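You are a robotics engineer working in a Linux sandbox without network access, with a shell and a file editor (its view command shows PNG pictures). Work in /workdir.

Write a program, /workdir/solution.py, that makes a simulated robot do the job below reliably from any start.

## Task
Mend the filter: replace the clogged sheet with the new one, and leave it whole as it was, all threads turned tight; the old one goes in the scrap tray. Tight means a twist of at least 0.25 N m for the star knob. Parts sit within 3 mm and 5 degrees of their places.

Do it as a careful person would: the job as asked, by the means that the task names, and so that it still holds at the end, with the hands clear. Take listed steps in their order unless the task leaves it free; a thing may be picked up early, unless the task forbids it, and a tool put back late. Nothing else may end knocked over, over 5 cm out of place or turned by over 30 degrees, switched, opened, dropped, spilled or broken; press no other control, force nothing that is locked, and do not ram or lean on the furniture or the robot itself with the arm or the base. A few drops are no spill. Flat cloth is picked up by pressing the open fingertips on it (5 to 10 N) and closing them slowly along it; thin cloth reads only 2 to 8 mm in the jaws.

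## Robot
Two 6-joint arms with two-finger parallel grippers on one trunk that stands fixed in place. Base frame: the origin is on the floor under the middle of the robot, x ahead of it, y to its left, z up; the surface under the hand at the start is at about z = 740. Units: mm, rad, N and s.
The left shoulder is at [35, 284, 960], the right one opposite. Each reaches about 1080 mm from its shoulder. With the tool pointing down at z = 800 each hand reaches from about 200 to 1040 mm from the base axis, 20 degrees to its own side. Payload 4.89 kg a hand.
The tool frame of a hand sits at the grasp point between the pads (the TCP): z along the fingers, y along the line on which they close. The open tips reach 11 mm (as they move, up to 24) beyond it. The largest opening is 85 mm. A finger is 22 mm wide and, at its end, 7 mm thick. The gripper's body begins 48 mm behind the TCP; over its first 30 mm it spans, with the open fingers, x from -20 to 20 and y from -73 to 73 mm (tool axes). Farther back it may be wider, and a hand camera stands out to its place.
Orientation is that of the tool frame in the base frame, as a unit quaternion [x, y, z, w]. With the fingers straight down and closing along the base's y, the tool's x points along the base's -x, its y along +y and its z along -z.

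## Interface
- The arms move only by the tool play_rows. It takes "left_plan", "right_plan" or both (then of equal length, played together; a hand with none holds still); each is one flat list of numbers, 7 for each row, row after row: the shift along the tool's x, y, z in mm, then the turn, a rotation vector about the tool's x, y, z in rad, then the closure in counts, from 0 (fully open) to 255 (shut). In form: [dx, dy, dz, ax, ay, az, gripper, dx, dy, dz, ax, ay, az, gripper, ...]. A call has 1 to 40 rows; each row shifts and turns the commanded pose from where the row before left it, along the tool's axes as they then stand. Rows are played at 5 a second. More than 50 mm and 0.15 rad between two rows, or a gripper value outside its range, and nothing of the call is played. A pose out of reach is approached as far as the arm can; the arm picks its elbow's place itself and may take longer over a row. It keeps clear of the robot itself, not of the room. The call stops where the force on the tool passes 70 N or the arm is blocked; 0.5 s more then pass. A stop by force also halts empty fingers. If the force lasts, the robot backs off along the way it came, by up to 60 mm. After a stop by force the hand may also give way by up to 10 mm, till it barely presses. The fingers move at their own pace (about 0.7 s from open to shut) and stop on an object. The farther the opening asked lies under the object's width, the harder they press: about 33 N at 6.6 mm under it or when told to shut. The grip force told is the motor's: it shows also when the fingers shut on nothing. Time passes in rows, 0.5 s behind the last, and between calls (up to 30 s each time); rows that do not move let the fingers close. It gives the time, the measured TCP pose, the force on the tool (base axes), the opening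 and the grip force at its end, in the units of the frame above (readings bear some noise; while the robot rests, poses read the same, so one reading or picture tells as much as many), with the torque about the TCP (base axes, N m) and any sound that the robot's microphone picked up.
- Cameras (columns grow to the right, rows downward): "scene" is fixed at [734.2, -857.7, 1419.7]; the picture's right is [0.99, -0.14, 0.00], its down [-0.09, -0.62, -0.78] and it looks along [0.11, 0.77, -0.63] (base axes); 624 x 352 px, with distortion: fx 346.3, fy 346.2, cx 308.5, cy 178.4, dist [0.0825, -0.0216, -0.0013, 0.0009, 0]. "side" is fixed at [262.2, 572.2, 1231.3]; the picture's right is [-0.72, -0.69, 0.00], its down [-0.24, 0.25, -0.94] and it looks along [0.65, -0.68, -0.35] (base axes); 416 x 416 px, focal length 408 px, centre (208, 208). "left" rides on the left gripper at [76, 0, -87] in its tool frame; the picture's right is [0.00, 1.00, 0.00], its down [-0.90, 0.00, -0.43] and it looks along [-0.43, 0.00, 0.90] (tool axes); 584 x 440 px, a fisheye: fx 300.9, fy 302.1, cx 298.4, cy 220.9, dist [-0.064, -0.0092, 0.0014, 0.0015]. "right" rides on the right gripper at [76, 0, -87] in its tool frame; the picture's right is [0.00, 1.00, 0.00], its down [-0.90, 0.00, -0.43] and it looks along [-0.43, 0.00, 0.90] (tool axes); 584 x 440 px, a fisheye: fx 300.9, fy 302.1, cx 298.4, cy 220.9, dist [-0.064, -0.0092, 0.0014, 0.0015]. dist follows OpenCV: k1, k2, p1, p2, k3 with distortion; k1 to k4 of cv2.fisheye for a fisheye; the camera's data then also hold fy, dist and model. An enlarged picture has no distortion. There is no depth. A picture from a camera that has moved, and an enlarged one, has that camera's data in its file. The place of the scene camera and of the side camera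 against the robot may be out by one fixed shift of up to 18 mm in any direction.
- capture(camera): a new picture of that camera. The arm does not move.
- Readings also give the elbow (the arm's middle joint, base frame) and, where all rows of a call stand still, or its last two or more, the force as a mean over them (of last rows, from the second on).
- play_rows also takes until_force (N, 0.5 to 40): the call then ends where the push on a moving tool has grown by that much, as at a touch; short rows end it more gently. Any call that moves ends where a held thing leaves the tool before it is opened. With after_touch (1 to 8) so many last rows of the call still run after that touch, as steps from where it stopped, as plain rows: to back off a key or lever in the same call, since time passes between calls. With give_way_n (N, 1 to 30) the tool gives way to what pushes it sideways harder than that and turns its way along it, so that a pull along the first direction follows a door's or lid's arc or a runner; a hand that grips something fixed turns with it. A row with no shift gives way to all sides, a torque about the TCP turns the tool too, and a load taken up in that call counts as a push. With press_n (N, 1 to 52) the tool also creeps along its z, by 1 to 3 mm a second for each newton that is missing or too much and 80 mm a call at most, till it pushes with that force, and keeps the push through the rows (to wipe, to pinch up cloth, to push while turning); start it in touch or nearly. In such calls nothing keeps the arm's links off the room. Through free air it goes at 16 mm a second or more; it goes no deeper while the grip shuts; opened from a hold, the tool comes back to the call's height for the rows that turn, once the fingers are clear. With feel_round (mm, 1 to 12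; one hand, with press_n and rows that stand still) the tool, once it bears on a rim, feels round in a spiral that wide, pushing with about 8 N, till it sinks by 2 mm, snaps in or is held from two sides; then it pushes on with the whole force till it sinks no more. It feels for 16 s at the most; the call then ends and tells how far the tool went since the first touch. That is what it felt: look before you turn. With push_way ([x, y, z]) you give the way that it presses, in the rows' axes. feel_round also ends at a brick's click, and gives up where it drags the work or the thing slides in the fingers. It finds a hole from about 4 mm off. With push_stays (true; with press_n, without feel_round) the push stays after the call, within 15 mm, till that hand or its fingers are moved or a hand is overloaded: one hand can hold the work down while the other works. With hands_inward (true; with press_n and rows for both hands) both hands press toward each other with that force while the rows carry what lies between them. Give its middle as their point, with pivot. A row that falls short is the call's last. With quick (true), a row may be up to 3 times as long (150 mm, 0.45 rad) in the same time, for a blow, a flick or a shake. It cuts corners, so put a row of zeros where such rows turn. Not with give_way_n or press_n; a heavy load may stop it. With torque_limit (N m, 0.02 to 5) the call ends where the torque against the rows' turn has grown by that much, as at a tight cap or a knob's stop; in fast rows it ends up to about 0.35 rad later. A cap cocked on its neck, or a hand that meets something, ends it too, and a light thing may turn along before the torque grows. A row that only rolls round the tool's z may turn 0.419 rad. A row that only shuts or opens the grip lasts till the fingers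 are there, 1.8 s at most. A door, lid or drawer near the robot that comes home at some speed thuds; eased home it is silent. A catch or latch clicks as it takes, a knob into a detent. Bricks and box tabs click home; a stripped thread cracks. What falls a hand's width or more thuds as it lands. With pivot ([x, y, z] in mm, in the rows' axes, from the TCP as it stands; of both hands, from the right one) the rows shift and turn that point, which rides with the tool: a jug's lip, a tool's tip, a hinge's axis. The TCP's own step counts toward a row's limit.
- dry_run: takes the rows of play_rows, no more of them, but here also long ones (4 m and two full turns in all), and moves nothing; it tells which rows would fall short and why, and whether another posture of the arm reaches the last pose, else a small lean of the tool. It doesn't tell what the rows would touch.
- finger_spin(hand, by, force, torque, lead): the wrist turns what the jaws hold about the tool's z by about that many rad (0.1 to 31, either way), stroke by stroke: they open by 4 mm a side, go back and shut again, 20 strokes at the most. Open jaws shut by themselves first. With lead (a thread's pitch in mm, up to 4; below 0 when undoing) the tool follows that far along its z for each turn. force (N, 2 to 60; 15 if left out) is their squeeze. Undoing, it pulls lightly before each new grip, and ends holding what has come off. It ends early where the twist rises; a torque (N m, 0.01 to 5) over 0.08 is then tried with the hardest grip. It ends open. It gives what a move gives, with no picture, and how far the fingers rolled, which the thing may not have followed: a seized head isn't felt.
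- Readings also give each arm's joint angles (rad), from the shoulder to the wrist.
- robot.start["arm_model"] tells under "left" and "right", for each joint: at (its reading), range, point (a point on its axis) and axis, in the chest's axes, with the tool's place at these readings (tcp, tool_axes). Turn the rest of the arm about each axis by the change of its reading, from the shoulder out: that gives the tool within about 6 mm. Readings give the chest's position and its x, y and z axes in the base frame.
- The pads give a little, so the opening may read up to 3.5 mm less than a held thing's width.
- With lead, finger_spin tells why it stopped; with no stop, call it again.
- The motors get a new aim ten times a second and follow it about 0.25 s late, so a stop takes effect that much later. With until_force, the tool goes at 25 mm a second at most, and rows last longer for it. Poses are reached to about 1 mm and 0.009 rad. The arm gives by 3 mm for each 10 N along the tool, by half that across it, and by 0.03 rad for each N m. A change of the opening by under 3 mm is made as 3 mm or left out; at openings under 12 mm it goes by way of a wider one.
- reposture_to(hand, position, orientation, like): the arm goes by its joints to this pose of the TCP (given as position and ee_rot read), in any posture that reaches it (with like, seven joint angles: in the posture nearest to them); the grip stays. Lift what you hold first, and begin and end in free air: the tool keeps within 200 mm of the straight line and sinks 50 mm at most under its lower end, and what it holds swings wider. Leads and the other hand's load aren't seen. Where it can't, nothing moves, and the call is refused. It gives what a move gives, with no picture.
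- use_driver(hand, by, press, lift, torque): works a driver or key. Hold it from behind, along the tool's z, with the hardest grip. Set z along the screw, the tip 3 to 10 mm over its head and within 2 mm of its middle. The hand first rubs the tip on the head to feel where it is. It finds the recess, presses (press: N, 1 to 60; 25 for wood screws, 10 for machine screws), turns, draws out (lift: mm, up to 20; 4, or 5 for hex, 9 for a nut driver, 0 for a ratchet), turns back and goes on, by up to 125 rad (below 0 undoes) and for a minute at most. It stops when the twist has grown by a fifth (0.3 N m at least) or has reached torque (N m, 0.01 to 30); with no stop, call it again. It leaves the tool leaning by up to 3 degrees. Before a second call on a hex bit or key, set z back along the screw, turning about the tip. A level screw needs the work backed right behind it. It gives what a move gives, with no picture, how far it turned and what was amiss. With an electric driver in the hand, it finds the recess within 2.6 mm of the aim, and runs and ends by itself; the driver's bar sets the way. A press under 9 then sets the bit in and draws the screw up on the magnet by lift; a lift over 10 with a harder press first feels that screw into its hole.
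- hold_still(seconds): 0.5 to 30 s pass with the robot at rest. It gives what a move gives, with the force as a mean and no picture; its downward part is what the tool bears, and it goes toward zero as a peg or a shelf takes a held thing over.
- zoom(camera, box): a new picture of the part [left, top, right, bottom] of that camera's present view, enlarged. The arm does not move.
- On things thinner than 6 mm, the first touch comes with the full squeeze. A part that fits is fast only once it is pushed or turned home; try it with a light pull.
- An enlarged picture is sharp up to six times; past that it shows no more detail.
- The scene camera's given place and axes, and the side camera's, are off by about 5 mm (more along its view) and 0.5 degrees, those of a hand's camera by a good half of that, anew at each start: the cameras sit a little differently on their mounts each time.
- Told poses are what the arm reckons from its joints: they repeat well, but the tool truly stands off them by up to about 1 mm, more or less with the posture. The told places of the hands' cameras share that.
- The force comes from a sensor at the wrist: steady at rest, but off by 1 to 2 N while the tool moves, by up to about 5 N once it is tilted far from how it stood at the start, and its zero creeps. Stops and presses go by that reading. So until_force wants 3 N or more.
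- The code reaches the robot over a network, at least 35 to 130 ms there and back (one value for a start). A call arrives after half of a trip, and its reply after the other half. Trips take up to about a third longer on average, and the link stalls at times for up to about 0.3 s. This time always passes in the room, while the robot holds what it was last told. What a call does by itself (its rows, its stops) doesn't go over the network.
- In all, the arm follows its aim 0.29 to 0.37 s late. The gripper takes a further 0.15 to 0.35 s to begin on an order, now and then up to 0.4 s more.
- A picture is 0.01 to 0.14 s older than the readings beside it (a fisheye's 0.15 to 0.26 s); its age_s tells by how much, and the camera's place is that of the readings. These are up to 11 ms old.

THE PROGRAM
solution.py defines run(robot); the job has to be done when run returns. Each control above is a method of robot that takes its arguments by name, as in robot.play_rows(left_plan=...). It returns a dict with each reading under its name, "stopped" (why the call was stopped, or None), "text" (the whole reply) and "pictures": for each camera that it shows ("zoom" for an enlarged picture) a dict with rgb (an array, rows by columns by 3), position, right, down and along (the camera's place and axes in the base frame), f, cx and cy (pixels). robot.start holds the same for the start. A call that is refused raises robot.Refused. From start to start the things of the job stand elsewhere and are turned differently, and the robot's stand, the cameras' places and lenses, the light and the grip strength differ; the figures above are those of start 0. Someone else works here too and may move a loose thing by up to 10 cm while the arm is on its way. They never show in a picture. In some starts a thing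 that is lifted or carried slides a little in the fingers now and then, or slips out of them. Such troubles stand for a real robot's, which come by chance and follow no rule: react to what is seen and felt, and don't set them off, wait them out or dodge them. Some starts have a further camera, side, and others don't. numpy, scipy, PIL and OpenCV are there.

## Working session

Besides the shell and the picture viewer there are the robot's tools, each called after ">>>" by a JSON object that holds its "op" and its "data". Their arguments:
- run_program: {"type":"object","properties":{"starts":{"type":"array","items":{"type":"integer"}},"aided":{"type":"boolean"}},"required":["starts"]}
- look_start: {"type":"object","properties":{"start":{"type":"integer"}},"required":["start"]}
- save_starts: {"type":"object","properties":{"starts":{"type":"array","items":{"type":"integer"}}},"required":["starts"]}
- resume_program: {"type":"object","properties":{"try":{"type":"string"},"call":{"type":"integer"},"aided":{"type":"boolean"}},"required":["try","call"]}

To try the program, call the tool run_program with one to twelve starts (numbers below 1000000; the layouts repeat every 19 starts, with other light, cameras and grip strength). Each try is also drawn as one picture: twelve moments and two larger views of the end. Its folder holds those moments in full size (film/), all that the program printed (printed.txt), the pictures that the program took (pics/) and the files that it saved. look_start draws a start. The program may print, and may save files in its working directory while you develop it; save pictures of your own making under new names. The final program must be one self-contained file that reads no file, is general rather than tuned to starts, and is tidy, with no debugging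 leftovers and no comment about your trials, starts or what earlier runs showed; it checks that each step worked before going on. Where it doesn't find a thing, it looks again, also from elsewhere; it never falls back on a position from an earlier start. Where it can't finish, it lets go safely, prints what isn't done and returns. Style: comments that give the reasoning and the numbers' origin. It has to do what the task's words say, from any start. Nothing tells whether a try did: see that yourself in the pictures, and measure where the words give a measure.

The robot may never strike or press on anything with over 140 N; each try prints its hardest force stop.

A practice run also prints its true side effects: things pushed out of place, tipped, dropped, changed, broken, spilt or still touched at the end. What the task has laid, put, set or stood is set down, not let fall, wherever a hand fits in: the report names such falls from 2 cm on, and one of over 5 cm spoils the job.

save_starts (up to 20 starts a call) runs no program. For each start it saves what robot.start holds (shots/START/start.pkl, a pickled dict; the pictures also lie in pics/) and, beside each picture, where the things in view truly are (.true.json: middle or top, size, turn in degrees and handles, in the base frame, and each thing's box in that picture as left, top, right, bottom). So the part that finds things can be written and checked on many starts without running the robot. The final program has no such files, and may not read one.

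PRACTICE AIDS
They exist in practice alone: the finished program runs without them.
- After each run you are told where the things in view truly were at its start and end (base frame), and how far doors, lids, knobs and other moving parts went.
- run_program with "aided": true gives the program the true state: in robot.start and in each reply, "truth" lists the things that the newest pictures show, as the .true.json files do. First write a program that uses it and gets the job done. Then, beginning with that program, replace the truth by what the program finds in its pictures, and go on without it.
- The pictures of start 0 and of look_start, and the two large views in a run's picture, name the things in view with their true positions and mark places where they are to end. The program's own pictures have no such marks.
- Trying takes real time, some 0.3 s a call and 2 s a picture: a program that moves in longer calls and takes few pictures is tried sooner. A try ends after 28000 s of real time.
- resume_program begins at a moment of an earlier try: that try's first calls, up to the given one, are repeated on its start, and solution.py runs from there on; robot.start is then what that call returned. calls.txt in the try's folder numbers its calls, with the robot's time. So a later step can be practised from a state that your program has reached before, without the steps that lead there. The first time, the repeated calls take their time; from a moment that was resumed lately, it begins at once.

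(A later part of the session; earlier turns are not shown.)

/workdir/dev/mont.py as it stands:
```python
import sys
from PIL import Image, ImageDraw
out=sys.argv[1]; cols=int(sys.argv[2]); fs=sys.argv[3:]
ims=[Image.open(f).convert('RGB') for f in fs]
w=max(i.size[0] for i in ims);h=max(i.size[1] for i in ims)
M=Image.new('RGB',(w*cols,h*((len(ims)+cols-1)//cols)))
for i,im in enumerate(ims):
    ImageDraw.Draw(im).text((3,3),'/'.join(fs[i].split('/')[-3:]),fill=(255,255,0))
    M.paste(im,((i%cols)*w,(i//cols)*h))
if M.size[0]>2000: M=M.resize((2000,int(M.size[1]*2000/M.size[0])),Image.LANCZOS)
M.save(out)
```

```bash
cd /workdir/dev; cat p3_job.py
```

```text
# ---------------------------------------------------------------- parts

class Grip:
    """How a part is taken: tool poses in its frame, the opening to come with, the one to close to,
    and the least and the most that the jaws read with the part between them."""

    def __init__(self, poses, opening, closing, least, most):
        self.poses, self.opening, self.closing, self.least, self.most = poses, opening, closing, least, most


def tab_grip(camera_over_sheet):
    # The 30 mm tab is pinched by its sides, with the tips 3 mm under it. Closing by 3 mm only
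    # gives about half the full squeeze, which spares the sheet.
    poses = [hand_down(side * 70, 0, TIP - 3, np.pi * ((side < 0) == camera_over_sheet)) for side in (1, -1)]
    return Grip(poses, 45, 27, 28.3, 34)


GRIPS = {
    # The plate by its 32 mm boss, the frame by its 14 mm rib, the knob across its lobes.
    'plate': Grip([hand_down(0, 0, 37, yaw) for yaw in (0, np.pi)], 52, 0, 28, 35),
    'frame': Grip([hand_down(0, 0, 27, yaw) for yaw in (0, np.pi)], 32, 0, 10, 18),
    'knob': Grip([hand_down(0, 0, 36, k * np.pi / 3) for k in range(6)], 58, 0, 35, 44),
    # A sheet that goes onto the studs is held with the camera over its holes;
    # the old one is held the other way round, which leaves the view of the tray free.
    'screen': tab_grip(True), 'new sheet': tab_grip(True), 'old sheet': tab_grip(False),
}
# Heights over the top of the filter's base.
SEATS = {'old sheet': 0, 'new sheet': 0, 'frame': 4, 'screen': 18, 'plate': 22, 'knob': 31}
TABLE, STUD_TOP, PLATE_TOP = -46, 44, 31
CARRY = STUD_TOP + 13     # for a load's underside: low, but clear of the studs and all that is parked
CROSS = 135               # for an empty hand's TCP: the tips clear the plate's nipple at 87
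PITCH = 1.5               # of the studs' thread
STROKE = 5 * np.pi / 3    # five of a knob's six lobes: the most that fits into the wrist's range


class Part:
    def __init__(self, name, shape, T, stud=0):
        self.name, self.shape, self.pose = name, shape, T
        self.grip = GRIPS.get(shape)
        self.seat = pose([0, stud * STUD_Y, SEATS.get(shape, 0)])     # in the filter's frame
        self.symmetry = {'knob': np.pi / 3, 'tray': np.pi / 2}.get(shape, np.pi)
        self.spot = None                                              # where it is to be parked
        self.arm = None                                               # set if only one arm is to handle it

    def lowest(self, T):
        face = SHAPES[self.shape][0]
        return apply(T, face.points * [1, 1, 0])[:, 2].min()


def detect(view, shape, near, reach, yaws):
    """The shape's pose if the picture shows it within reach of `near`, else None."""
    T, score = search(view, shape, near, reach, yaws, 2.5 if reach < 200 else 3.5)
    if score < 0.25:
        return None
    # A knob is too small for its size in the picture to tell its height or tilt.
    T, share, _ = fit(view, shape, T, [4, 4, 0.3, 0.003, 0.003, 0.2] if shape == 'knob' else [4, 4, 2, 0.01, 0.01, 0.05])
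    return T if share > 0.5 else None


def any_yaw(about=0.0, symmetry=np.pi):
    return about + np.arange(-symmetry / 2, symmetry / 2, 0.075)


# ---------------------------------------------------------------- the job

class Job:
    def __init__(self, robot):
        self.arms = [Arm(robot, 'right'), Arm(robot, 'left')]
        self.filter = None
        self.surveys = []

    # ---- getting to know the place

    def level(self, height):
        """The z of a height over the filter's base. Till that is found, the table is taken to be at 740."""
        return height + (740 - TABLE if self.filter is None else self.filter[2, 3])

    def retire(self, arm):
        """Takes a hand out of the way: up, back and to its own side."""
        idle = hand_down(500, arm.side * 430, 1080)
        if norm(arm.T[:3, 3] - idle[:3, 3]) > 30:
            arm.travel(idle, self.level(CROSS))

    def use(self, arm):
        for other in self.arms:
            if other is not arm:
                self.retire(other)

    def survey(self, arm, x=700, y=200):
        """A picture of the arm's half of the table, from its near edge on."""
        self.use(arm)
        arm.jaws(85)
        arm.travel(hand_down(x, arm.side * y, 1060, lean=0.15), self.level(CROSS))
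        return arm.look()

    def overviews(self):
        """Pictures of the table from ever other places, for as long as a thing is not found."""
        for x, y in ((700, 200), (720, 0), (720, 400), (620, 150)):
            for arm in self.arms:
                yield self.survey(arm, x, y)

    def find_anywhere(self, shape, height):
        for view in chain(self.surveys, self.overviews()):
            T = detect(view, shape, np.array([800, view.camera[1, 3] / 2, self.level(height)]), 480, any_yaw())
            if T is not None:
                return level(*T[:2, 3], self.level(height), yaw_of(T))
        raise Trouble(f'the {shape} was not found')

    def calibrate(self, arm):
        """The camera sits a few mm off its told place, but the holes have only 1 mm of play. So the shut
        filter is seen with the wrist leant and rolled three ways, and solved for with the camera's mount."""
        views, guess = [self.survey(arm)], self.filter
        ahead = hand_down(*guess[:2, 3], self.level(CROSS))
        views_from = [moved(hand_down(*ahead[:3, 3], lean=0.4), [-20, 0, 0])]
        views_from += [nudged(arm.rolled(ahead, roll), [-25, 0, 0, 0, 0, 0]) for roll in (2.1, 0, -2.1)]
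        for T in views_from:
            arm.go(T)
            views.append(arm.look())
        found = [(view, detect(view, 'filter', guess[:3, 3], 30, yaw_of(guess) + np.arange(-2, 3) * 0.04)) for view in views]
        seen = [(view, fit(view, 'filter', T, [2, 2, 2, 0.01, 0.01, 0.02], (3, 2))[2]) for view, T in found if T is not None]
        if len(seen) < 4:
            raise Mishap('the filter was not seen well enough')

        def solve(z, z_doubt):
            def errors(x):
                edges = [softened(misses(view, matches, level(*x[:4]), nudged(view.camera, x[4:])), 0.7) for view, matches in seen]
                return np.concatenate(edges + [x[4:] / [3, 3, 3, 0.004, 0.004, 0.004], [(x[2] - z) / z_doubt]])
            return least_squares(errors, [*guess[:2, 3], z, yaw_of(guess), 0, 0, 0, 0, 0, 0], method='lm', x_scale='jac').x

        # Pictures tell the height least well, so it is felt: on the plate, in front of the boss.
        rough = level(*solve(guess[2, 3], 5)[:4])
        arm.go(rough @ hand_down(-40, 0, CROSS))
        arm.jaws(0)
        arm.go(rough @ hand_down(-40, 0, PLATE_TOP + TIP + 14))
        if not arm.feel(-25, 4, 2.5):
            raise Mishap('the plate was not felt where it was seen')
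        arm.rest()
        best = solve(arm.T[2, 3] - TIP - PLATE_TOP, 0.01)
        arm.shift(UP * 60)
        arm.mount, arm.filter = nudged(arm.mount, best[4:]), level(*best[:4])
        self.filter = arm.filter
        views[0].camera = nudged(views[0].camera, best[4:])
        return views[0]

    def prepare(self):
        for arm in self.arms:
            self.retire(arm)
        self.filter = self.find_anywhere('filter', 0)
        self.surveys = [self.insist(self.calibrate, arm) for arm in self.arms]
        self.old, self.frame, self.screen, self.plate = (Part(name, name, None) for name in ('old sheet', 'frame', 'screen', 'plate'))
        self.knobs = [Part('right knob', 'knob', None, -1), Part('left knob', 'knob', None, 1)]
        for part in (self.old, self.frame, self.screen, self.plate, *self.knobs):
            part.pose = self.filter @ part.seat
        for knob in self.knobs:
            knob.arm = min(self.arms, key=lambda arm: norm(arm.shoulder - knob.pose[:3, 3]))
        self.tray = Part('tray', 'tray', self.find_anywhere('tray', TABLE))
        self.new = Part('new sheet', 'new sheet', self.find_anywhere('new sheet', TABLE + 16))   # on its rest
        self.map_table()
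        for part in (self.screen, self.plate, self.frame, *self.knobs):
            self.reserve_spot(part)

    def map_table(self):
        """A grid of the bare table, 4 mm a cell, in the filter's frame."""
        self.steps = np.arange(-700.0, 701, 4)
        self.free = np.zeros((len(self.steps),) * 2, bool)
        for view in self.surveys:
            self.free |= view.sample(view.bare * view.clear, view.plan(self.filter @ pose(UP * TABLE), self.steps)) > 0.5
        # Small flecks are stains. Steel looks like the table, so the filter is struck out by its size.
        _, blobs, stats, _ = cv2.connectedComponentsWithStats(np.uint8(~self.free))
        self.free |= stats[blobs, cv2.CC_STAT_AREA] < 12
        self.free &= ~np.outer(np.abs(self.steps) < 72, np.abs(self.steps) < 140)

    def reserve_spot(self, part):
        """Picks the free patch of table nearest to the filter's front that a hand can bring the part to."""
        # Half sizes with some air; a knob gets room for the jaws all round, and stays on its own side.
        half = np.array({'screen': (80, 92), 'knob': (44, 44)}.get(part.shape, (63, 94)))
        cells = np.argwhere(cv2.erode(np.uint8(self.free), np.ones(half // 4 * 2 + 1, np.uint8), borderValue=0))
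        spots = self.steps[cells]
        wish = [-175, 2.5 * part.seat[1, 3]]
        for x, y in spots[np.argsort(norm(spots - wish, axis=1))]:
            if x < 40 and (part.shape != 'knob' or (y * part.seat[1, 3] > 0 and np.hypot(x, y) > 200)):
                part.spot = self.filter @ pose([x, y, TABLE])
                if self.choose(part, part.pose, [part.spot], 800):
                    self.free &= ~np.outer(np.abs(self.steps - x) < half[0] + 8, np.abs(self.steps - y) < half[1] + 8)
                    return
        raise Trouble(f'there is no room to put the {part.name} down')

    # ---- finding and taking

    def choose(self, part, start, goals, stretch=MAX_STRETCH):
        """The arm, grip and goal with which the part is brought from start most easily, or None.
        stretch limits the reach at the goal."""
        options = []
        for arm in [part.arm] if part.arm else self.arms:
            for grip in part.grip.poses:
                for goal in goals:
                    (a, roll_a), (b, roll_b) = (arm.posture(at_height(T, self.level(CARRY)) @ grip) for T in (start, goal))
                    if a <= MAX_STRETCH and b <= stretch:
                        cost = max(a, b) / 50 + abs(roll_a - roll_b) + (abs(roll_a) + abs(roll_b)) / 4
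                        options.append((cost + 20 * (abs(roll_b) > MAX_ROLL), len(options), arm, grip, goal))
        return min(options)[2:] if options else None

    def see(self, arm, part, reaches=(20, 140)):
        """Updates a part's pose from a new picture, and tells whether it showed."""
        view, last = arm.look(), part.pose
        for reach in reaches:
            T = detect(view, part.shape, last[:3, 3], reach, any_yaw(yaw_of(last), part.symmetry))
            if T is not None:
                # Of the turns that look alike, the one nearest to the last known is the true one.
                turned = yaw_of(T) - yaw_of(last)
                part.pose = nudged(T, [0, 0, 0, 0, 0, wrap(turned, part.symmetry) - turned])
                return True
        return False

    def hover(self, arm, part, grip):
        """Brings the hand 70 mm over a grip, with the camera nearly over the part's middle."""
        T = level(*part.pose[:3, 3], yaw_of(part.pose)) @ grip
        eye = part.pose[:3, 3] + 40 * T[:3, 0] - (T @ arm.mount)[:3, 3]
        arm.travel(moved(T, [eye[0], eye[1], 70]), self.level(CROSS))

    def approach(self, part, goals):
        """Looks at a part from close by, till it is seen where it was expected. Gives the arm, grip and goal."""
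        for _ in range(5):
            choice = self.choose(part, part.pose, goals)
            if not choice:
                raise Trouble(f'the {part.name} is out of reach')
            arm, grip, goal = choice
            expected = part.pose
            self.use(arm)
            self.hover(arm, part, grip)
            if not self.see(arm, part):
                self.surveys = []
                part.pose = self.find_anywhere(part.shape, TABLE)
            elif norm(part.pose[:3, 3] - expected[:3, 3]) < 15:
                return self.choose(part, part.pose, goals) or choice
        raise Trouble(f'the {part.name} could not be made out')

    def grasp(self, arm, part, T):
        """Comes down on the tool pose T and closes the jaws on the part."""
        arm.jaws(part.grip.opening)
        above = moved(T, UP * 55)
        arm.travel(above, self.level(CROSS))
        arm.go(above)   # a short move lands closer than a long one
        # For a sheet that lies flat on the table, the tips find the table and stay just clear of it.
        flat = T[2, 3] - TIP < self.level(TABLE)
        if arm.feel(T[2, 3] - arm.T[2, 3] - 4 * flat, 4):
            arm.rest()
            if arm.T[2, 3] > T[2, 3] + 3.5:
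                raise Mishap(f'the fingers met something over the {part.name}')
            arm.shift(UP * 1.8)
        arm.rest()
        idle = arm.force
        arm.jaws(part.grip.closing)
        arm.rest()
        if not part.grip.least < arm.width < part.grip.most:
            raise Mishap(f'the jaws missed the {part.name}')
        arm.load, arm.hold = part, inv(T) @ part.pose
        # The arm gives 0.15 mm for each newton: yielding that far takes the side load off the studs.
        side_load = (arm.force - idle) * [1, 1, 0]
        if norm(side_load) > 2:
            arm.shift(side_load * 0.15)

    def check_hold(self, arm):
        """Measures how the load lies in the jaws, and tells whether that worked. The pads keep it
        from moving along the tool's y, but it can slide along them and pivot between them."""
        part = arm.load
        if part.shape == 'knob':
            return True
        view, best = arm.look(), (0, None)
        for slide, pivot in ((0, 0), (0, 0.12), (0, -0.12), (6, 0), (-6, 0), (0, 0.25), (0, -0.25)):
            guess = arm.T @ pose([slide, 0, 0], turn([0, pivot, 0])) @ arm.hold
            T, share, _ = fit(view, part.shape, guess, [5, 3, 5, 0.02, 0.1, 0.05])
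            best = max(best, (share, T), key=lambda found: found[0])
            if share > 0.8:
                break
        if best[0] > 0.6:
            arm.hold = inv(arm.T) @ best[1]
        return best[0] > 0.6

    def lift(self, arm):
        """Raises the load straight up till all of it is at carrying height."""
        for _ in range(3):
            rise = self.level(CARRY) - arm.load.lowest(arm.T @ arm.hold)
            if rise < 4:
                return
            if arm.feel(rise, 18):
                raise Mishap(f'the {arm.load.name} is caught')
            self.check_hold(arm)

    def take(self, part, goals):
        arm, grip, goal = self.approach(part, goals)
        self.grasp(arm, part, level(*part.pose[:3, 3], yaw_of(part.pose)) @ grip)
        self.lift(arm)
        return arm, goal

    # ---- putting down

    def carry(self, arm, goal):
        """Brings the load over its goal, at carrying height."""
        arm.go(at_height(goal, self.level(CARRY)) @ inv(arm.hold))

    def release(self, arm):
        part, arm.load = arm.load, None
        part.pose = arm.T @ arm.hold
        arm.jaws(part.grip.opening)
        arm.feel(15, 8)
        arm.go(moved(arm.T, UP * 45))

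    def set_down(self, arm, goal):
        """Lowers the load onto the goal and lets go, if nothing is met before."""
        self.check_hold(arm)
        self.carry(arm, goal)
        gap = lambda: (arm.T @ arm.hold)[2, 3] - goal[2, 3]
        if not arm.feel(6 - gap()):
            arm.feel(-3 - gap(), 4, 2)
        arm.rest()
        # A sheet's underside is still 3 mm up when the fingertips touch.
        if gap() > (5.5 if arm.load.grip.closing else 3):
            self.lift(arm)
            return False
        self.release(arm)
        return True

    def park(self, part, arm=None):
        arm = arm or self.take(part, [part.spot])[0]
        for _ in range(4):
            goal = part.spot
            if part.shape == 'knob':
                goal = arm.rolled(goal @ inv(arm.hold), 0) @ arm.hold
            self.carry(arm, goal)
            if self.set_down(arm, goal):
                part.pose = level(*part.pose[:2, 3], goal[2, 3], yaw_of(part.pose))
                return
            self.reserve_spot(part)
        raise Mishap(f'the {part.name} could not be put down')

    def scrap(self, part):
        places = lambda: [level(*self.tray.pose[:3, 3] + UP * 4, yaw_of(self.tray.pose) + k * np.pi / 2) for k in range(4)]
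        arm, goal = self.take(part, places())
        for _ in range(3):
            self.carry(arm, goal)
            if not self.see(arm, self.tray):
                raise Mishap('the tray was not seen')
            goal = min(places(), key=lambda T: norm(turn_between(T, goal)))
            if self.set_down(arm, goal):
                break
        else:
            raise Mishap('the old sheet does not go into the tray')
        part.pose = level(*part.pose[:2, 3], goal[2, 3], yaw_of(part.pose))
        if not self.see(arm, part) or np.abs((inv(self.tray.pose) @ part.pose)[:3, 3]).max() > 30:
            raise Mishap('the old sheet is not seen in the tray')

    # ---- stacking onto the studs

    def align(self, arm, goal):
        """Moves the load to the goal till the readings put both its holes within 0.3 mm."""
        holes = np.array([[0, STUD_Y, 0], [0, -STUD_Y, 0]])
        for _ in range(5):
            arm.go(goal @ inv(arm.hold))
            if norm((apply(arm.T @ arm.hold, holes) - apply(goal, holes))[:, :2], axis=1).max() < 0.3:
                return

    def stack(self, part):
        arm, _ = self.take(part, [self.filter @ part.seat])
        seat = arm.filter @ part.seat
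        height = lambda: (arm.T @ arm.hold)[2, 3]
        top = arm.filter[2, 3] + STUD_TOP
        self.carry(arm, seat)
        for x, y in ((0, 0), (0, 0), (0.8, 0), (-0.8, 0), (0, 0.8), (0, -0.8), (0, 0)):
            self.check_hold(arm)
            self.align(arm, moved(at_height(seat, top + 3), [x, y, 0]))
            # A pinched sheet pivots under 3 N, too little to feel, so the picture has to tell
            # whether the studs came through: if so, the part has come down with the hand.
            arm.feel(top - 5 - height(), 5, 1.2)
            self.check_hold(arm)
            if height() < top - 3:
                arm.feel(seat[2, 3] + 4 - height(), 10, 3)
                arm.feel(seat[2, 3] - 1.5 - height(), 4, 1.5)
                self.check_hold(arm)
                if height() < seat[2, 3] + 3:
                    break
            self.lift(arm)
        else:
            raise Mishap(f'the {part.name} does not go onto the studs')
        self.release(arm)
        part.pose = seat
        if not self.see(arm, part) or norm(part.pose[:3, 3] - seat[:3, 3]) > 3:
            raise Mishap(f'the {part.name} does not lie in its place')

    # ---- the knobs

    def grasp_on_stud(self, knob, rise, roll):
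        """Takes a knob that stands `rise` mm over its seat, with the wrist as near to `roll` as its lobes allow."""
        arm = knob.arm
        stud = moved(arm.filter @ knob.seat, UP * rise)
        knob.pose = stud
        self.use(arm)
        self.hover(arm, knob, knob.grip.poses[0])
        if not self.see(arm, knob, (10,)):
            raise Mishap(f'the {knob.name} is not seen on its stud')
        knob.pose = level(*stud[:3, 3], yaw_of(knob.pose))
        grips = [knob.pose @ grip for grip in knob.grip.poses]
        self.grasp(arm, knob, min(grips, key=lambda T: abs(arm.roll_at(T) - roll) + 9 * (abs(arm.roll_at(T)) > MAX_ROLL)))
        return arm

    def regrip(self, arm, by, z):
        """Opens the jaws, rolls back by whole lobes and takes the knob again, with the TCP at z."""
        knob, arm.load = arm.load, None
        arm.jaws(knob.grip.opening)
        arm.roll(by, arm.T[2, 3] - z)
        arm.jaws(knob.grip.closing)
        if not knob.grip.least < arm.width < knob.grip.most:
            raise Mishap(f'the jaws missed the {knob.name}')
        arm.load = knob

    def unscrew(self, knob):
        arm = self.grasp_on_stud(knob, 0, 2.4)
        z = arm.T[2, 3]
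        for _ in range(16):
            by = -MAX_ROLL - arm.roll_at()
            z -= by / (2 * np.pi) * PITCH
            arm.roll(by, arm.T[2, 3] - z)
            # A light pull tells whether the thread still holds.
            if not arm.feel(12, 6, 3):
                self.lift(arm)
                return self.park(knob, arm)
            self.regrip(arm, STROKE, z)
        raise Trouble(f'the {knob.name} does not come off')

    def set_on_stud(self, knob):
        """Stands a knob on its stud, onto which it sinks by some 4 mm before the thread begins."""
        arm, _ = self.take(knob, [self.filter @ knob.seat])
        stud = arm.rolled(arm.filter @ knob.seat @ inv(arm.hold), arm.roll_at()) @ arm.hold
        top = arm.filter[2, 3] + STUD_TOP
        height = lambda: (arm.T @ arm.hold)[2, 3]
        self.carry(arm, stud)
        for _ in range(2):
            arm.go(at_height(stud, top + 4) @ inv(arm.hold))
        arm.feel(-14, 4, 1.5)
        arm.rest()
        if height() > top - 2:
            arm.play([np.zeros(6)] * 2, press_n=6, feel_round=5)
        self.release(arm)

    def screw_down(self, knob):
        """Turns a knob that stands on its stud till it is tight."""
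        arm = self.grasp_on_stud(knob, 9, -2.4)
        z, turned = arm.T[2, 3], 0.0
        for _ in range(16):
            roll = arm.roll_at()
            by = MAX_ROLL - roll
            if turned < 2.5 * np.pi:
                # Pressed lightly, the thread catches within a turn.
                stopped = arm.roll(by, press_n=4, torque_limit=0.2)
            else:
                # The seat comes after six turns; from the fifth on the rows are slow, to stop in time.
                stopped = arm.roll(by, by / (2 * np.pi) * PITCH, 0.41 if turned + by < 10.5 * np.pi else 0.14, torque_limit=0.2)
            turned += arm.roll_at() - roll
            depth = z - turned / (2 * np.pi) * PITCH
            if stopped and self.tighten(arm, depth):
                break
            self.regrip(arm, -np.pi / 3 * int((arm.roll_at() + MAX_ROLL) / (np.pi / 3)), depth)
        else:
            raise Mishap(f'the {knob.name} does not get tight')
        self.release(arm)

    def tighten(self, arm, z):
        """Turns on in small steps till the twist is 0.45 N m, well over the 0.25 asked and well under what
        the jaws can give. Single readings scatter by 0.15 N m, so four are averaged."""
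        if arm.roll_at() > MAX_ROLL - 0.9:
            self.regrip(arm, -np.pi, z)
        twists = []
        for _ in range(28):
            arm.roll(0.03)
            twists.append(arm.twist)
            if len(twists) >= 4 and np.mean(twists[-4:]) > 0.45:
                return True
        return False

    # ---- the whole

    def insist(self, step, *what):
        """Does a step, and tries it anew after a mishap."""
        for tries_left in range(4, -1, -1):
            try:
                return step(*what)
            except Mishap as mishap:
                print('Mishap:', mishap)
                self.let_go()
                if not tries_left:
                    raise Trouble(mishap) from None

    def let_go(self):
        for arm in self.arms:
            if arm.load:
                part, arm.load = arm.load, None
                part.pose = arm.T @ arm.hold
                if arm.width > part.grip.least:
                    arm.feel(self.level(TABLE) - part.pose[2, 3] - 5, 4)
                    part.pose = arm.T @ arm.hold
                else:
                    part.pose = level(*part.pose[:2, 3], self.level(TABLE), yaw_of(part.pose))
                arm.jaws(part.grip.opening)
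            if arm.T[2, 3] < self.level(CROSS) - 25:
                arm.feel(self.level(CROSS) - 25 - arm.T[2, 3], 10)

    def mend(self):
        self.prepare()
        for knob in self.knobs:
            self.insist(self.unscrew, knob)
        for part in (self.plate, self.screen, self.frame):
            self.insist(self.park, part)
        self.insist(self.scrap, self.old)
        for part in (self.new, self.frame, self.screen, self.plate):
            self.insist(self.stack, part)
        for knob in self.knobs:
            self.insist(self.set_on_stud, knob)
            self.insist(self.screw_down, knob)
        for arm in self.arms:
            self.retire(arm)


def run(robot):
    job = Job(robot)
    try:
        job.mend()
        print('Done.')
    except Trouble as trouble:
        print('Not done:', trouble)
```

```bash
cd /workdir; ls; ls runs | tail -20; cat dev/vt.py; cat dev/tight.py; cat dev/last.sh; nproc; free -g
```

```text
dev
pics
runs
shots
solution.py
start0
002_start0
003_start0
004_start0
005_start0
006_start0
007_start0
008_start0
009_start0
010_start0
011_start13
011_start2
011_start3
011_start7
012_start0
013_start0
014_start0
014_start2
014_start7
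015_start7
import sys,json,glob,time
exec(open('/workdir/dev/p0_head.py').read()+open('/workdir/dev/p1_vision.py').read())
np.set_printoptions(suppress=True,linewidth=200,precision=2)
def load(path):
    d=json.load(open(path.replace('.png','.json'))); d['rgb']=cv2.imread(path)[:,:,::-1].copy()
    R=np.array([d['right'],d['down'],d['along']]).T
    return View(d,pose(d['position'],Rotation.from_matrix(R).as_matrix()))
def draw(v,shape,T,m=None,S=2):
    im=cv2.resize(v.lens['rgb'][:,:,::-1],None,fx=S,fy=S,interpolation=cv2.INTER_CUBIC)
    im[cv2.resize(v.clear,None,fx=S,fy=S)<.5]//=2
    if m is None:
        for f in SHAPES[shape]:
            for p in v.project(apply(T,f.points)): cv2.circle(im,tuple(int(x) for x in (p+.5)*S),1,(0,255,0),-1)
    else:
        r=misses(v,m,T)
        for row,e in zip(m,r):
            cv2.circle(im,tuple(int(x) for x in (row[3:5]+.5)*S),1,(0,255,0) if abs(e)<.5 else (0,0,255) if e<0 else (255,0,0),-1)
    return im
def sheet(ims,cols,out='/tmp/m.png',W=1750):
    while len(ims)%cols: ims.append(np.zeros_like(ims[0]))
    M=np.vstack([np.hstack(ims[i:i+cols]) for i in range(0,len(ims),cols)])
    if M.shape[1]>W: M=cv2.resize(M,(W,M.shape[0]*W//M.shape[1]),interpolation=cv2.INTER_AREA)
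    cv2.imwrite(out,M)
def ps(T): 
    return '%7.1f %7.1f %6.1f yaw %6.1f tilt %.3f'%(*T[:3,3],np.degrees(yaw_of(T)),tilt_of(T))
def P(run,n): return glob.glob('/workdir/runs/%03d_*/pics/%03d_*.png'%(run,n))[0]
import sys,re
for f in sys.argv[1:]:
    L=open(f).read().split('\n'); out=None; yaw=''
    for l in L:
        if '~ star knob' in l: yaw=re.findall(r'\], (-?[\d.]+),',l)
        if l.startswith('== tighten'): out=[]; y0=yaw
        elif out is not None:
            if l.startswith('=='): print(f.split('/')[1],len(out),' '.join(out),y0,yaw,l); out=None
            elif ' M ' in l: out.append(re.search(r' M (\S+)',l).group(1))
#!/bin/bash
cd /workdir; date; d=$(ls -d runs/* | tail -1); echo $d; cut -c1-${W:-200} $d/printed.txt | tail -${L:-100};  python3 dev/mont.py /tmp/m.png ${2:-3} $(ls $d/pics/*.png | grep -v 000_ | tail -${1:-6})
2
               total        used        free      shared  buff/cache   available
Mem:               3           0           3           0           0           3
Swap:              0           0           0
```

View /workdir/start0/pics/000_scene.png

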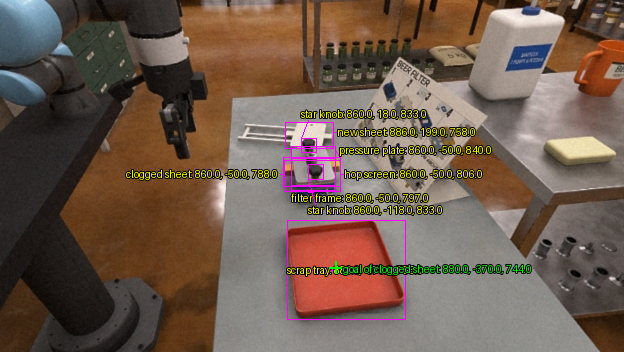

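```bash
cd /workdir; ls runs/014_start0; cat runs/014_start0/printed.txt; awk '/== park plate/,/== scrap/' runs/014_start0/log.txt | cut -c1-210 | head -120
```

```text
calls.txt
film
film.png
free.png
log.txt
pics
printed.txt
solution.py
Done.
== park plate
== take plate 
== approach plate 
  #186 335s l 2r [ -0.21  -0.32 -85.6    0.     0.     0.  ] g80 > [683.6, 121.1, 921.8] q 0.0 F [0.3, -1.1, -0.6] M -0.02 w 58.8 0.0  
  #187 337s l 9r [ 223.92  279.36 -159.08   -0.      0.     -0.25] g80 > [498.7, 428.7, 1080.9] q -0.328 F [0.2, -1.1, -0.1] M -0.01 w 58.8 0.0  
== hover right plate 
  #188 340s r 12r [-378.05  375.06  157.59   -0.     -0.     -0.  ] g80 > [877.2, -54.0, 920.4] q 0.272 F [0.6, -0.4, 0.3] M 0.0 w 58.8 0.0  
  #189 341s r 1r [-3.67  0.2   4.47 -0.   -0.01 -0.  ] g80 > [881.3, -53.5, 915.7] q 0.262 F [-0.5, -0.1, 0.3] M -0.01 w 58.8 0.0  
== see right plate
  #190 342s r still > [881.4, -53.5, 915.7] q 0.262 F [-0.32, -0.16, 0.05] M 0.0 w 58.8 0.1  
  #191 capture right
    search plate r20 (859.8 -49.9 808.9 y0.4 t0.000) 0.52
    fit plate (860.1 -50.1 808.4 y-0.0 t0.012) share 0.93 n217  centre [860.5  -50.09 840.94] truth [([860.0, -50.0, 840.0], 0.0, 0)]
== grasp right plate 
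  #192 344s r 1r [0. 0. 0. 0. 0. 0.] g101 > [881.4, -53.5, 915.7] q 0.262 F [-0.33, -0.16, 0.06] M 0.0 w 51.7 0.1  
  #193 345s r 1r [21.33  3.43 15.2   0.01  0.    0.01] g101 > [859.9, -50.3, 900.4] q 0.281 F [0.3, -0.2, 0.2] M -0.01 w 51.7 0.0  
  #194 346s r 1r [-0.2   0.15 -0.04 -0.   -0.   -0.  ] g101 > [859.5, -50.5, 900.3] q 0.283 F [0.3, -0.2, 0.0] M 0.0 w 51.7 0.1  
  #195 349s r 11r [ 0.11  0.11 54.86  0.    0.    0.  ] g101 until_f=4 > [860.2, -50.3, 845.7] q 0.283 F [0.3, 0.3, -0.2] M 0.01 w 51.7 0.0  
  #196 350s r still > [860.2, -50.3, 845.9] q 0.283 F [0.18, 0.33, 0.01] M 0.0 w 51.7 0.1  
  #197 352s r 1r [0. 0. 0. 0. 0. 0.] g255 > [860.2, -50.3, 846.0] q 0.281 F [0.04, 0.37, 0.25] M 0.07 w 31.6 33.0  
  #198 353s r still > [860.2, -50.4, 845.9] q 0.281 F [-0.13, -0.05, 0.46] M -0.02 w 31.6 32.6  
== lift right
          ~ pressure plate [([860.0, -50.0, 876.0], 0.0, 0)]
  #199 356s r 8r [ -0.21  -0.07 -35.62   0.     0.     0.  ] g255 until_f=18 > [860.6, -50.0, 881.4] q 0.283 F [-0.1, -0.2, -5.6] M -0.04 w 31.6 33.0  
== check_hold right
  #200 357s r still > [860.6, -50.0, 881.2] q 0.283 F [-0.08, -0.12, -5.49] M -0.04 w 31.6 32.4  
  #201 capture right
    fit plate (860.7 -49.9 844.2 y-0.1 t0.008) share 0.91 n173  centre [860.92 -49.9  876.71] truth [([860.0, -50.0, 876.0], 0.0, 0)]
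   hold True [ 0.12  0.19 36.99] [-0.22  1.29  0.04]
== carry right 
          ~ pressure plate [([683.0, -242.0, 875.0], 0.0, 0)]
  #202 359s r 8r [ 176.81 -192.33   -0.72   -0.     -0.01   -0.  ] g255 > [683.9, -242.3, 880.6] q 0.07 F [0.1, -0.2, -5.0] M -0.01 w 31.6 32.6  
== set_down right 
== check_hold right
          ~ pressure plate [([684.0, -242.0, 875.0], 0.0, 0)]
  #203 360s r still > [684.1, -242.2, 881.0] q 0.07 F [0.28, 0.11, -4.98] M -0.01 w 31.6 32.8  
  #204 capture right
    fit plate (684.4 -242.0 844.1 y0.0 t0.003) share 0.96 n159  centre [ 684.35 -242.14  876.55] truth [([684.0, -242.0, 875.0], 0.0, 0)]
   hold True [ 0.07  0.11 36.95] [-0.18  0.87 -0.02]
== carry right 
  #205 361s r 1r [ 0.13 -0.15  0.15  0.    0.   -0.  ] g255 > [684.1, -242.2, 880.9] q 0.07 F [0.2, 0.3, -5.0] M -0.01 w 31.6 33.0  
          ~ pressure plate [([684.0, -242.0, 777.0], 0.0, 0)]
  #206 366s r 20r [ 0.78 -0.19 97.05  0.    0.    0.  ] g255 until_f=5.0 > [684.5, -242.6, 782.6] q 0.07 F [0.3, -0.1, -4.9] M 0.0 w 31.6 32.7  
          ~ pressure plate [([684.0, -243.0, 773.0], 0.0, 0)]
  #207 368s r 4r [ 0.06 -0.02  7.75  0.    0.    0.  ] g255 until_f=4 > [684.6, -242.7, 778.1] q 0.07 F [0.0, 0.1, -4.9] M 0.01 w 31.6 32.7 STOP in row 4 (right hand): the force on the tool changed by as much a
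          ~ pressure plate [([684.0, -242.0, 773.0], 0.0, 0)]
  #208 369s r still > [684.8, -242.7, 778.1] q 0.07 F [0.15, 0.03, -4.61] M -0.04 w 31.6 32.8  
== release right
          ~ pressure plate [([685.0, -242.0, 772.0], 0.0, 0)]
  #209 370s r 1r [0. 0. 0. 0. 0. 0.] g101 > [684.9, -242.6, 778.1] q 0.065 F [0.1, 0.23, -1.26] M -0.01 w 51.3 0.1  
  #210 372s r 3r [ -0.15  -0.03 -15.     0.     0.     0.  ] g101 until_f=8 > [684.6, -242.8, 792.7] q 0.065 F [-0.3, -0.1, -0.8] M -0.04 w 51.3 0.1  
  #211 372s r 1r [ -0.45  -0.   -45.     0.     0.     0.  ] g101 > [684.6, -242.7, 837.8] q 0.065 F [0.1, 0.0, 0.2] M -0.03 w 51.3 0.0  
== park screen
== take screen 
== approach screen 
== hover right screen 
  #212 374s r 2r [ -0.84  -0.17 -84.09   0.     0.     0.  ] g101 > [684.1, -242.6, 921.5] q 0.065 F [0.0, 0.3, -0.5] M -0.03 w 51.3 0.0  
  #213 376s r 8r [ 0.    0.    0.    0.    0.   -2.92] g101 > [684.1, -242.5, 921.8] q -2.852 F [0.0, -0.1, -0.2] M -0.01 w 51.3 0.0  
  #214 378s r 5r [ 112.09 -205.18    0.49    0.     -0.01   -0.22] g101 > [822.0, -52.9, 922.6] q -2.854 F [0.0, -0.3, -0.2] M -0.02 w 51.3 0.1  
  #215 379s r 1r [ 0.44  0.45 27.    0.    0.   -0.  ] g101 > [823.3, -53.9, 895.5] q -2.855 F [0.0, -0.5, 0.5] M 0.0 w 51.3 0.0  
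== see right screen
  #216 380s r still > [823.2, -54.0, 895.7] q -2.855 F [-0.1, -0.46, 0.57] M 0.0 w 51.3 0.0  
  #217 capture right
    search screen r20 (859.8 -49.9 804.9 y0.4 t0.000) 0.76
    fit screen (860.3 -50.5 805.5 y-0.1 t0.004) share 0.93 n386  centre [860.27 -50.48 807.52] truth [([860.0, -50.0, 806.0], 0.0, 0)]
== grasp right screen 
  #218 382s r 1r [0. 0. 0. 0. 0. 0.] g119 > [823.2, -53.9, 895.8] q -2.855 F [-0.07, -0.47, 0.56] M 0.0 w 45.2 0.1  
  #219 382s r 1r [  0.    -0.05 -26.1    0.     0.     0.  ] g119 > [822.5, -53.8, 920.9] q -2.854 F [-0.1, -0.1, -0.4] M -0.03 w 45.2 0.1  
  #220 384s r 1r [-32.21  -3.52  -1.06  -0.    -0.     0.  ] g119 > [790.8, -50.8, 922.4] q -2.84 F [0.1, -0.3, 0.1] M -0.03 w 45.2 0.1  
  #221 384s r 1r [-0.6  -0.37 41.17 -0.   -0.    0.  ] g119 > [789.8, -49.6, 881.2] q -2.838 F [0.5, 0.4, 0.2] M 0.01 w 45.2 0.0  
  #222 386s r 1r [ 0.48  0.75 -0.03 -0.    0.    0.  ] g119 > [791.1, -50.8, 881.0] q -2.829 F [-0.6, -0.5, 0.3] M -0.01 w 45.2 0.1  
  #223 388s r 11r [-0.   -0.22 54.77  0.    0.    0.  ] g119 until_f=4 > [790.8, -50.6, 826.3] q -2.829 F [0.0, -0.2, 0.0] M 0.0 w 45.2 0.0  
  #224 390s r still > [790.8, -50.6, 826.4] q -2.829 F [-0.09, -0.23, 0.06] M 0.0 w 45.2 0.0  
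          ~ hop screen [([860.0, -51.0, 806.0], 0.0, 0)]
  #225 391s r 1r [0. 0. 0. 0. 0. 0.] g174 > [790.8, -50.6, 826.4] q -2.827 F [-0.12, -0.24, 0.09] M -0.02 w 29.9 18.4  
  #226 392s r still > [790.8, -50.6, 826.4] q -2.829 F [-0.16, -0.26, 0.24] M 0.01 w 29.9 18.2  
== lift right
          ~ hop screen [([860.0, -51.0, 845.0], 0.0, 0)]
  #227 394s r 8r [  0.     0.23 -38.93   0.     0.     0.  ] g174 until_f=18 > [790.3, -50.9, 865.1] q -2.829 F [-0.1, 0.2, -0.8] M -0.03 w 29.9 18.3  
== check_hold right
  #228 395s r still > [790.3, -50.9, 865.6] q -2.829 F [0.12, 0.14, -0.88] M -0.04 w 29.9 18.4  
  #229 capture right
    fit screen (859.7 -50.4 844.9 y0.2 t0.011) share 0.91 n291  centre [859.65 -50.4  846.92] truth [([860.0, -51.0, 845.0], 0.0, 0)]
   hold True [69.39 -1.17 20.55] [  0.1   -0.64 313.01]
== carry right 
          ~ hop screen [([688.0, -50.0, 844.0], 0.0, 1)]
  #230 397s r 5r [-171.73    1.33    1.34    0.01   -0.      0.  ] g174 > [618.7, -50.9, 863.9] q -2.752 F [0.2, 0.1, -0.7] M -0.01 w 29.9 18.6  
== set_down right 
== check_hold right
  #231 398s r still > [619.0, -50.9, 864.1] q -2.752 F [0.18, 0.01, -0.63] M -0.02 w 29.9 19.0  
  #232 capture right
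    fit screen (688.4 -50.3 843.4 y0.2 t0.002) share 0.93 n280  centre [688.41 -50.29 845.41] truth [([688.0, -50.0, 844.0], 0.0, 1)]
   hold True [69.45 -1.15 20.55] [  0.12  -0.39 313.05]
== carry right 
          ~ hop screen [([687.0, -50.0, 845.0], 0.0, 1)]
  #233 399s r 1r [-0.55 -0.05 -0.62  0.   -0.    0.  ] g174 > [617.9, -50.6, 864.9] q -2.752 F [0.2, -0.2, -1.0] M -0.02 w 29.9 18.3  
          ~ hop screen [([687.0, -50.0, 747.0], 0.0, 1)]
  #234 404s r 20r [ 0.2   0.19 97.31  0.    0.    0.  ] g174 until_f=5.0 > [618.0, -50.2, 766.9] q -2.751 F [-0.1, -0.1, -0.5] M 0.0 w 29.9 18.1  
          ~ hop screen [([687.0, -50.0, 743.0], 0.0, 1)]
  #235 406s r 5r [0.02 0.03 8.32 0.   0.   0.  ] g174 until_f=4 > [617.9, -50.3, 763.7] q -2.751 F [-0.1, -0.2, 0.6] M 0.01 w 29.9 18.7 STOP in row 4 (right hand): the force on the tool changed by as much as wa
  #236 407s r still > [617.9, -50.3, 763.7] q -2.751 F [0.03, -0.09, 0.19] M 0.01 w 29.9 18.9  
== release right
          ~ hop screen [([687.0, -50.0, 742.0], 0.0, 0)]
  #237 408s r 1r [0. 0. 0. 0. 0. 0.] g119 > [618.0, -50.3, 763.7] q -2.752 F [-0.27, -0.24, 0.09] M 0.0 w 45.2 0.1  
  #238 409s r 3r [ -0.15  -0.06 -15.     0.     0.     0.  ] g119 until_f=8 > [617.9, -50.2, 778.5] q -2.752 F [0.0, -0.1, -0.4] M -0.03 w 45.2 0.0  
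  #239 410s r 1r [ -0.45  -0.18 -45.     0.     0.     0.  ] g119 > [616.7, -50.3, 823.7] q -2.752 F [0.1, 0.1, -0.7] M -0.04 w 45.2 0.0  
== park frame
== take frame 
== approach frame 
== hover right frame 
  #240 412s r 3r [ -0.59  -0.59 -98.2    0.     0.     0.  ] g119 > [617.1, -50.2, 921.9] q -2.752 F [-0.2, -0.3, -0.4] M -0.02 w 45.2 0.0  
  #241 414s r 8r [0.   0.   0.   0.   0.   3.02] g119 > [617.0, -50.1, 922.1] q 0.269 F [0.0, 0.0, -0.1] M -0.02 w 45.2 0.1  
  #242 416s r 6r [-260.97  -22.16   -0.46    0.01   -0.      0.11] g119 > [879.1, -55.6, 920.6] q 0.267 F [0.2, 0.5, -0.3] M 0.0 w 45.2 0.0  
  #243 417s r 1r [-7.28  4.28 32.68 -0.   -0.   -0.  ] g119 > [886.6, -51.3, 889.3] q 0.269 F [0.1, -0.2, 0.0] M 0.02 w 45.2 0.0  
== see right frame
  #244 418s r still > [886.7, -51.3, 889.0] q 0.269 F [-0.19, -0.14, -0.01] M 0.0 w 45.2 0.1  
  #245 capture right
    search frame r20 (859.8 -49.9 790.9 y0.4 t0.000) 0.68
    fit frame (860.3 -50.3 791.1 y-0.0 t0.003) share 0.92 n384  centre [860.31 -50.3  798.11] truth [([860.0, -50.0, 797.0], 0.0, 0)]
== grasp right frame 
```

```bash
cd /workdir; awk '/== stack new/,/== stack frame/' runs/014_start2/log.txt | cut -c1-230 | head -70
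```

```text
== stack new sheet
== take new sheet 
== approach new sheet 
  #304 513s r 2r [ -2.34  -0.04 -94.77   0.     0.     0.  ] g119 > [811.4, -219.7, 922.0] q 0.089 F [-0.1, 0.7, -1.0] M -0.02 w 45.2 0.1  
  #305 516s r 9r [ 309.02 -210.64 -162.13   -0.      0.02   -0.  ] g119 > [500.3, -429.6, 1080.0] q -0.333 F [0.1, 0.8, -0.8] M 0.0 w 45.2 0.0  
== hover left new sheet 
  #306 518s l 9r [ 0.   0.   0.   0.   0.  -3.3] g159 > [501.2, 429.8, 1080.4] q 2.972 F [0.0, -0.5, -0.7] M 0.02 w 32.5 0.1  
  #307 521s l 9r [369.03  40.56 157.77   0.01   0.     0.16] g159 > [872.2, 424.8, 921.2] q 2.978 F [-0.1, 0.0, -0.6] M 0.0 w 32.5 0.1  
  #308 522s l 2r [ 0.47  1.41 73.59 -0.01  0.   -0.  ] g159 > [872.8, 423.7, 847.7] q 2.976 F [-0.6, -0.4, -0.4] M 0.02 w 32.5 0.0  
== see left new sheet
  #309 524s l still > [872.8, 423.7, 847.9] q 2.976 F [-0.4, -0.3, -0.25] M 0.0 w 32.5 0.1  
  #310 capture left
    search new sheet r20 (910.0 428.5 756.9 y8.9 t0.000) 0.74
    fit new sheet (909.5 427.6 758.2 y8.4 t0.006) share 0.93 n259  centre [909.46 427.58 760.18] truth [([908.0, 428.0, 758.0], 8.0, 0)]
== grasp left new sheet 
  #311 525s l 1r [0. 0. 0. 0. 0. 0.] g119 > [872.8, 423.7, 847.9] q 2.985 F [-0.36, -0.31, -0.34] M 0.01 w 45.2 0.1  
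  #312 527s l 2r [  0.44  -0.15 -74.     0.    -0.     0.01] g119 > [872.7, 423.7, 921.6] q 2.976 F [-0.4, 0.5, -1.4] M -0.01 w 45.2 0.1  
  #313 528s l 1r [-32.52   6.13  -0.57  -0.    -0.01  -0.  ] g119 > [840.3, 417.8, 922.1] q 2.976 F [0.1, -0.1, -0.7] M 0.0 w 45.2 0.1  
  #314 529s l 2r [ 0.18  0.29 88.22  0.    0.   -0.  ] g119 > [840.3, 417.6, 834.5] q 2.978 F [0.1, -0.3, 0.2] M 0.01 w 45.2 0.0  
  #315 530s l 1r [-0.08  0.22  0.62 -0.   -0.   -0.  ] g119 > [840.2, 416.8, 833.3] q 2.978 F [-0.1, -0.3, -0.5] M -0.01 w 45.2 0.1  
          ~ new sheet [([909.0, 428.0, 758.0], 8.0, 0)]
  #316 533s l 11r [-0.11  0.11 54.42  0.    0.    0.  ] g119 until_f=4 > [840.4, 417.1, 782.6] q 2.978 F [-0.1, -0.1, 0.4] M -0.01 w 45.2 0.0 STOP in row 11 (left hand): the force on the tool changed by as much as was asked; the c
  #317 534s l still > [840.5, 417.2, 782.6] q 2.978 F [-0.25, -0.01, 0.16] M 0.0 w 45.2 0.1  
!! grasp Mishap('the fingers met something over the new sheet')
!! take Mishap('the fingers met something over the new sheet')
!! stack Mishap('the fingers met something over the new sheet')
== let_go
  #318 540s l 23r [   0.23   -0.23 -114.3     0.      0.      0.  ] g119 until_f=10 > [840.2, 417.1, 897.2] q 2.978 F [-0.4, -0.1, -0.3] M 0.0 w 45.2 0.2  
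== stack new sheet
== take new sheet 
== approach new sheet 
== hover left new sheet 
  #319 540s l 1r [  0.05  -0.05 -24.7   -0.     0.     0.  ] g119 > [839.9, 417.0, 922.2] q 2.978 F [-0.6, -0.4, -0.6] M 0.01 w 45.2 0.0  
  #320 541s l 1r [32.07 -5.81  0.38 -0.   -0.   -0.  ] g119 > [872.2, 423.0, 922.0] q 2.974 F [-0.5, -0.2, -0.2] M 0.01 w 45.2 0.0  
  #321 543s l 2r [-0.04 -0.44 73.12  0.01  0.   -0.  ] g119 > [872.4, 423.3, 848.3] q 2.978 F [0.1, -0.3, -0.2] M 0.0 w 45.2 0.0  
== see left new sheet
  #322 544s l still > [872.4, 423.4, 848.4] q 2.978 F [-0.02, -0.32, -0.28] M 0.02 w 45.2 0.1  
  #323 capture left
    search new sheet r20 (909.5 427.6 758.2 y8.6 t0.000) 0.74
    fit new sheet (909.5 427.6 758.2 y8.4 t0.007) share 0.93 n257  centre [909.45 427.56 760.2 ] truth [([909.0, 428.0, 758.0], 8.0, 0)]
== grasp left new sheet 
  #324 545s l 2r [  0.3   -0.07 -73.5    0.     0.     0.  ] g119 > [872.8, 423.4, 921.6] q 2.978 F [-0.1, -0.5, -0.2] M 0.02 w 45.2 0.0  
  #325 546s l 1r [-32.62   5.85  -0.38  -0.    -0.    -0.  ] g119 > [839.8, 417.7, 921.5] q 2.978 F [-0.5, 0.3, -0.5] M -0.01 w 45.2 0.1  
  #326 548s l 2r [ 0.28  0.48 87.6  -0.   -0.   -0.  ] g119 > [840.0, 416.6, 835.0] q 2.979 F [-0.4, -0.2, 0.2] M 0.02 w 45.2 0.0  
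  #327 548s l 1r [ 0.22 -0.75  1.1  -0.    0.   -0.  ] g119 > [840.3, 417.6, 833.5] q 2.978 F [-0.4, -0.2, 0.3] M 0.0 w 45.2 0.1  
  #328 552s l 11r [ 0.22  0.   54.6   0.    0.    0.  ] g119 until_f=4 > [840.8, 417.8, 782.4] q 2.978 F [-0.4, 0.3, 0.7] M 0.04 w 45.2 0.4 STOP in row 11 (left hand): the force on the tool changed by as much as was asked; the com
  #329 553s l still > [840.8, 417.8, 782.5] q 2.978 F [-0.32, 0.09, 0.48] M 0.03 w 45.2 0.1  
!! grasp Mishap('the fingers met something over the new sheet')
!! take Mishap('the fingers met something over the new sheet')
!! stack Mishap('the fingers met something over the new sheet')
== let_go
  #330 558s l 23r [  -0.46   -0.   -114.4     0.      0.      0.  ] g119 until_f=10 > [840.1, 417.5, 897.8] q 2.978 F [0.0, -0.1, -0.8] M -0.01 w 45.2 0.1  
== stack new sheet
== take new sheet 
== approach new sheet 
== hover left new sheet 
  #331 559s l 1r [ -0.1  -0.  -24.1   0.    0.    0. ] g119 > [840.3, 417.6, 920.9] q 2.978 F [-0.4, -0.1, -0.5] M -0.03 w 45.2 0.0  
  #332 560s l 1r [31.66 -5.19 -1.13 -0.    0.   -0.  ] g119 > [871.4, 423.0, 922.6] q 2.976 F [-0.4, -0.4, -1.2] M -0.01 w 45.2 0.0  
  #333 562s l 2r [ 0.31 -0.2  73.7   0.   -0.   -0.  ] g119 > [872.3, 423.0, 849.1] q 2.981 F [-0.7, 0.1, 0.2] M 0.0 w 45.2 0.0  
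== see left new sheet
  #334 563s l still > [872.4, 423.1, 849.0] q 2.979 F [-0.57, -0.05, 0.17] M 0.0 w 45.2 0.1  
  #335 capture left
    search new sheet r20 (909.5 427.6 758.2 y8.6 t0.000) 0.74
    fit new sheet (909.8 427.5 758.3 y8.4 t0.006) share 0.93 n259  centre [909.82 427.51 760.26] truth [([909.0, 428.0, 758.0], 8.0, 0)]
== grasp left new sheet 
  #336 564s l 2r [  0.43  -0.39 -72.9   -0.    -0.     0.  ] g119 > [872.4, 423.3, 921.8] q 2.979 F [-0.8, 0.5, -0.4] M -0.01 w 45.2 0.1  
  #337 565s l 1r [-31.85   5.8   -0.26  -0.01  -0.    -0.  ] g119 > [840.9, 417.7, 921.6] q 2.978 F [-0.2, -0.2, -0.6] M 0.0 w 45.2 0.0  
  #338 566s l 2r [-0.32  0.12 87.64  0.    0.   -0.  ] g119 > [840.0, 417.6, 834.5] q 2.978 F [-0.5, 0.0, 0.0] M 0.02 w 45.2 0.0  
  #339 568s l 1r [ 0.58  0.29  0.54  0.    0.   -0.  ] g119 > [841.0, 417.5, 833.2] q 2.981 F [-1.1, 0.1, -0.5] M 0.0 w 45.2 0.0  
  #340 571s l 11r [-0.22  0.22 54.24  0.    0.    0.  ] g119 until_f=4 > [841.4, 417.2, 782.3] q 2.981 F [-0.9, 0.5, 1.0] M -0.01 w 45.2 0.4 STOP in row 11 (left hand): the force on the tool changed by as much as was asked; the co
```

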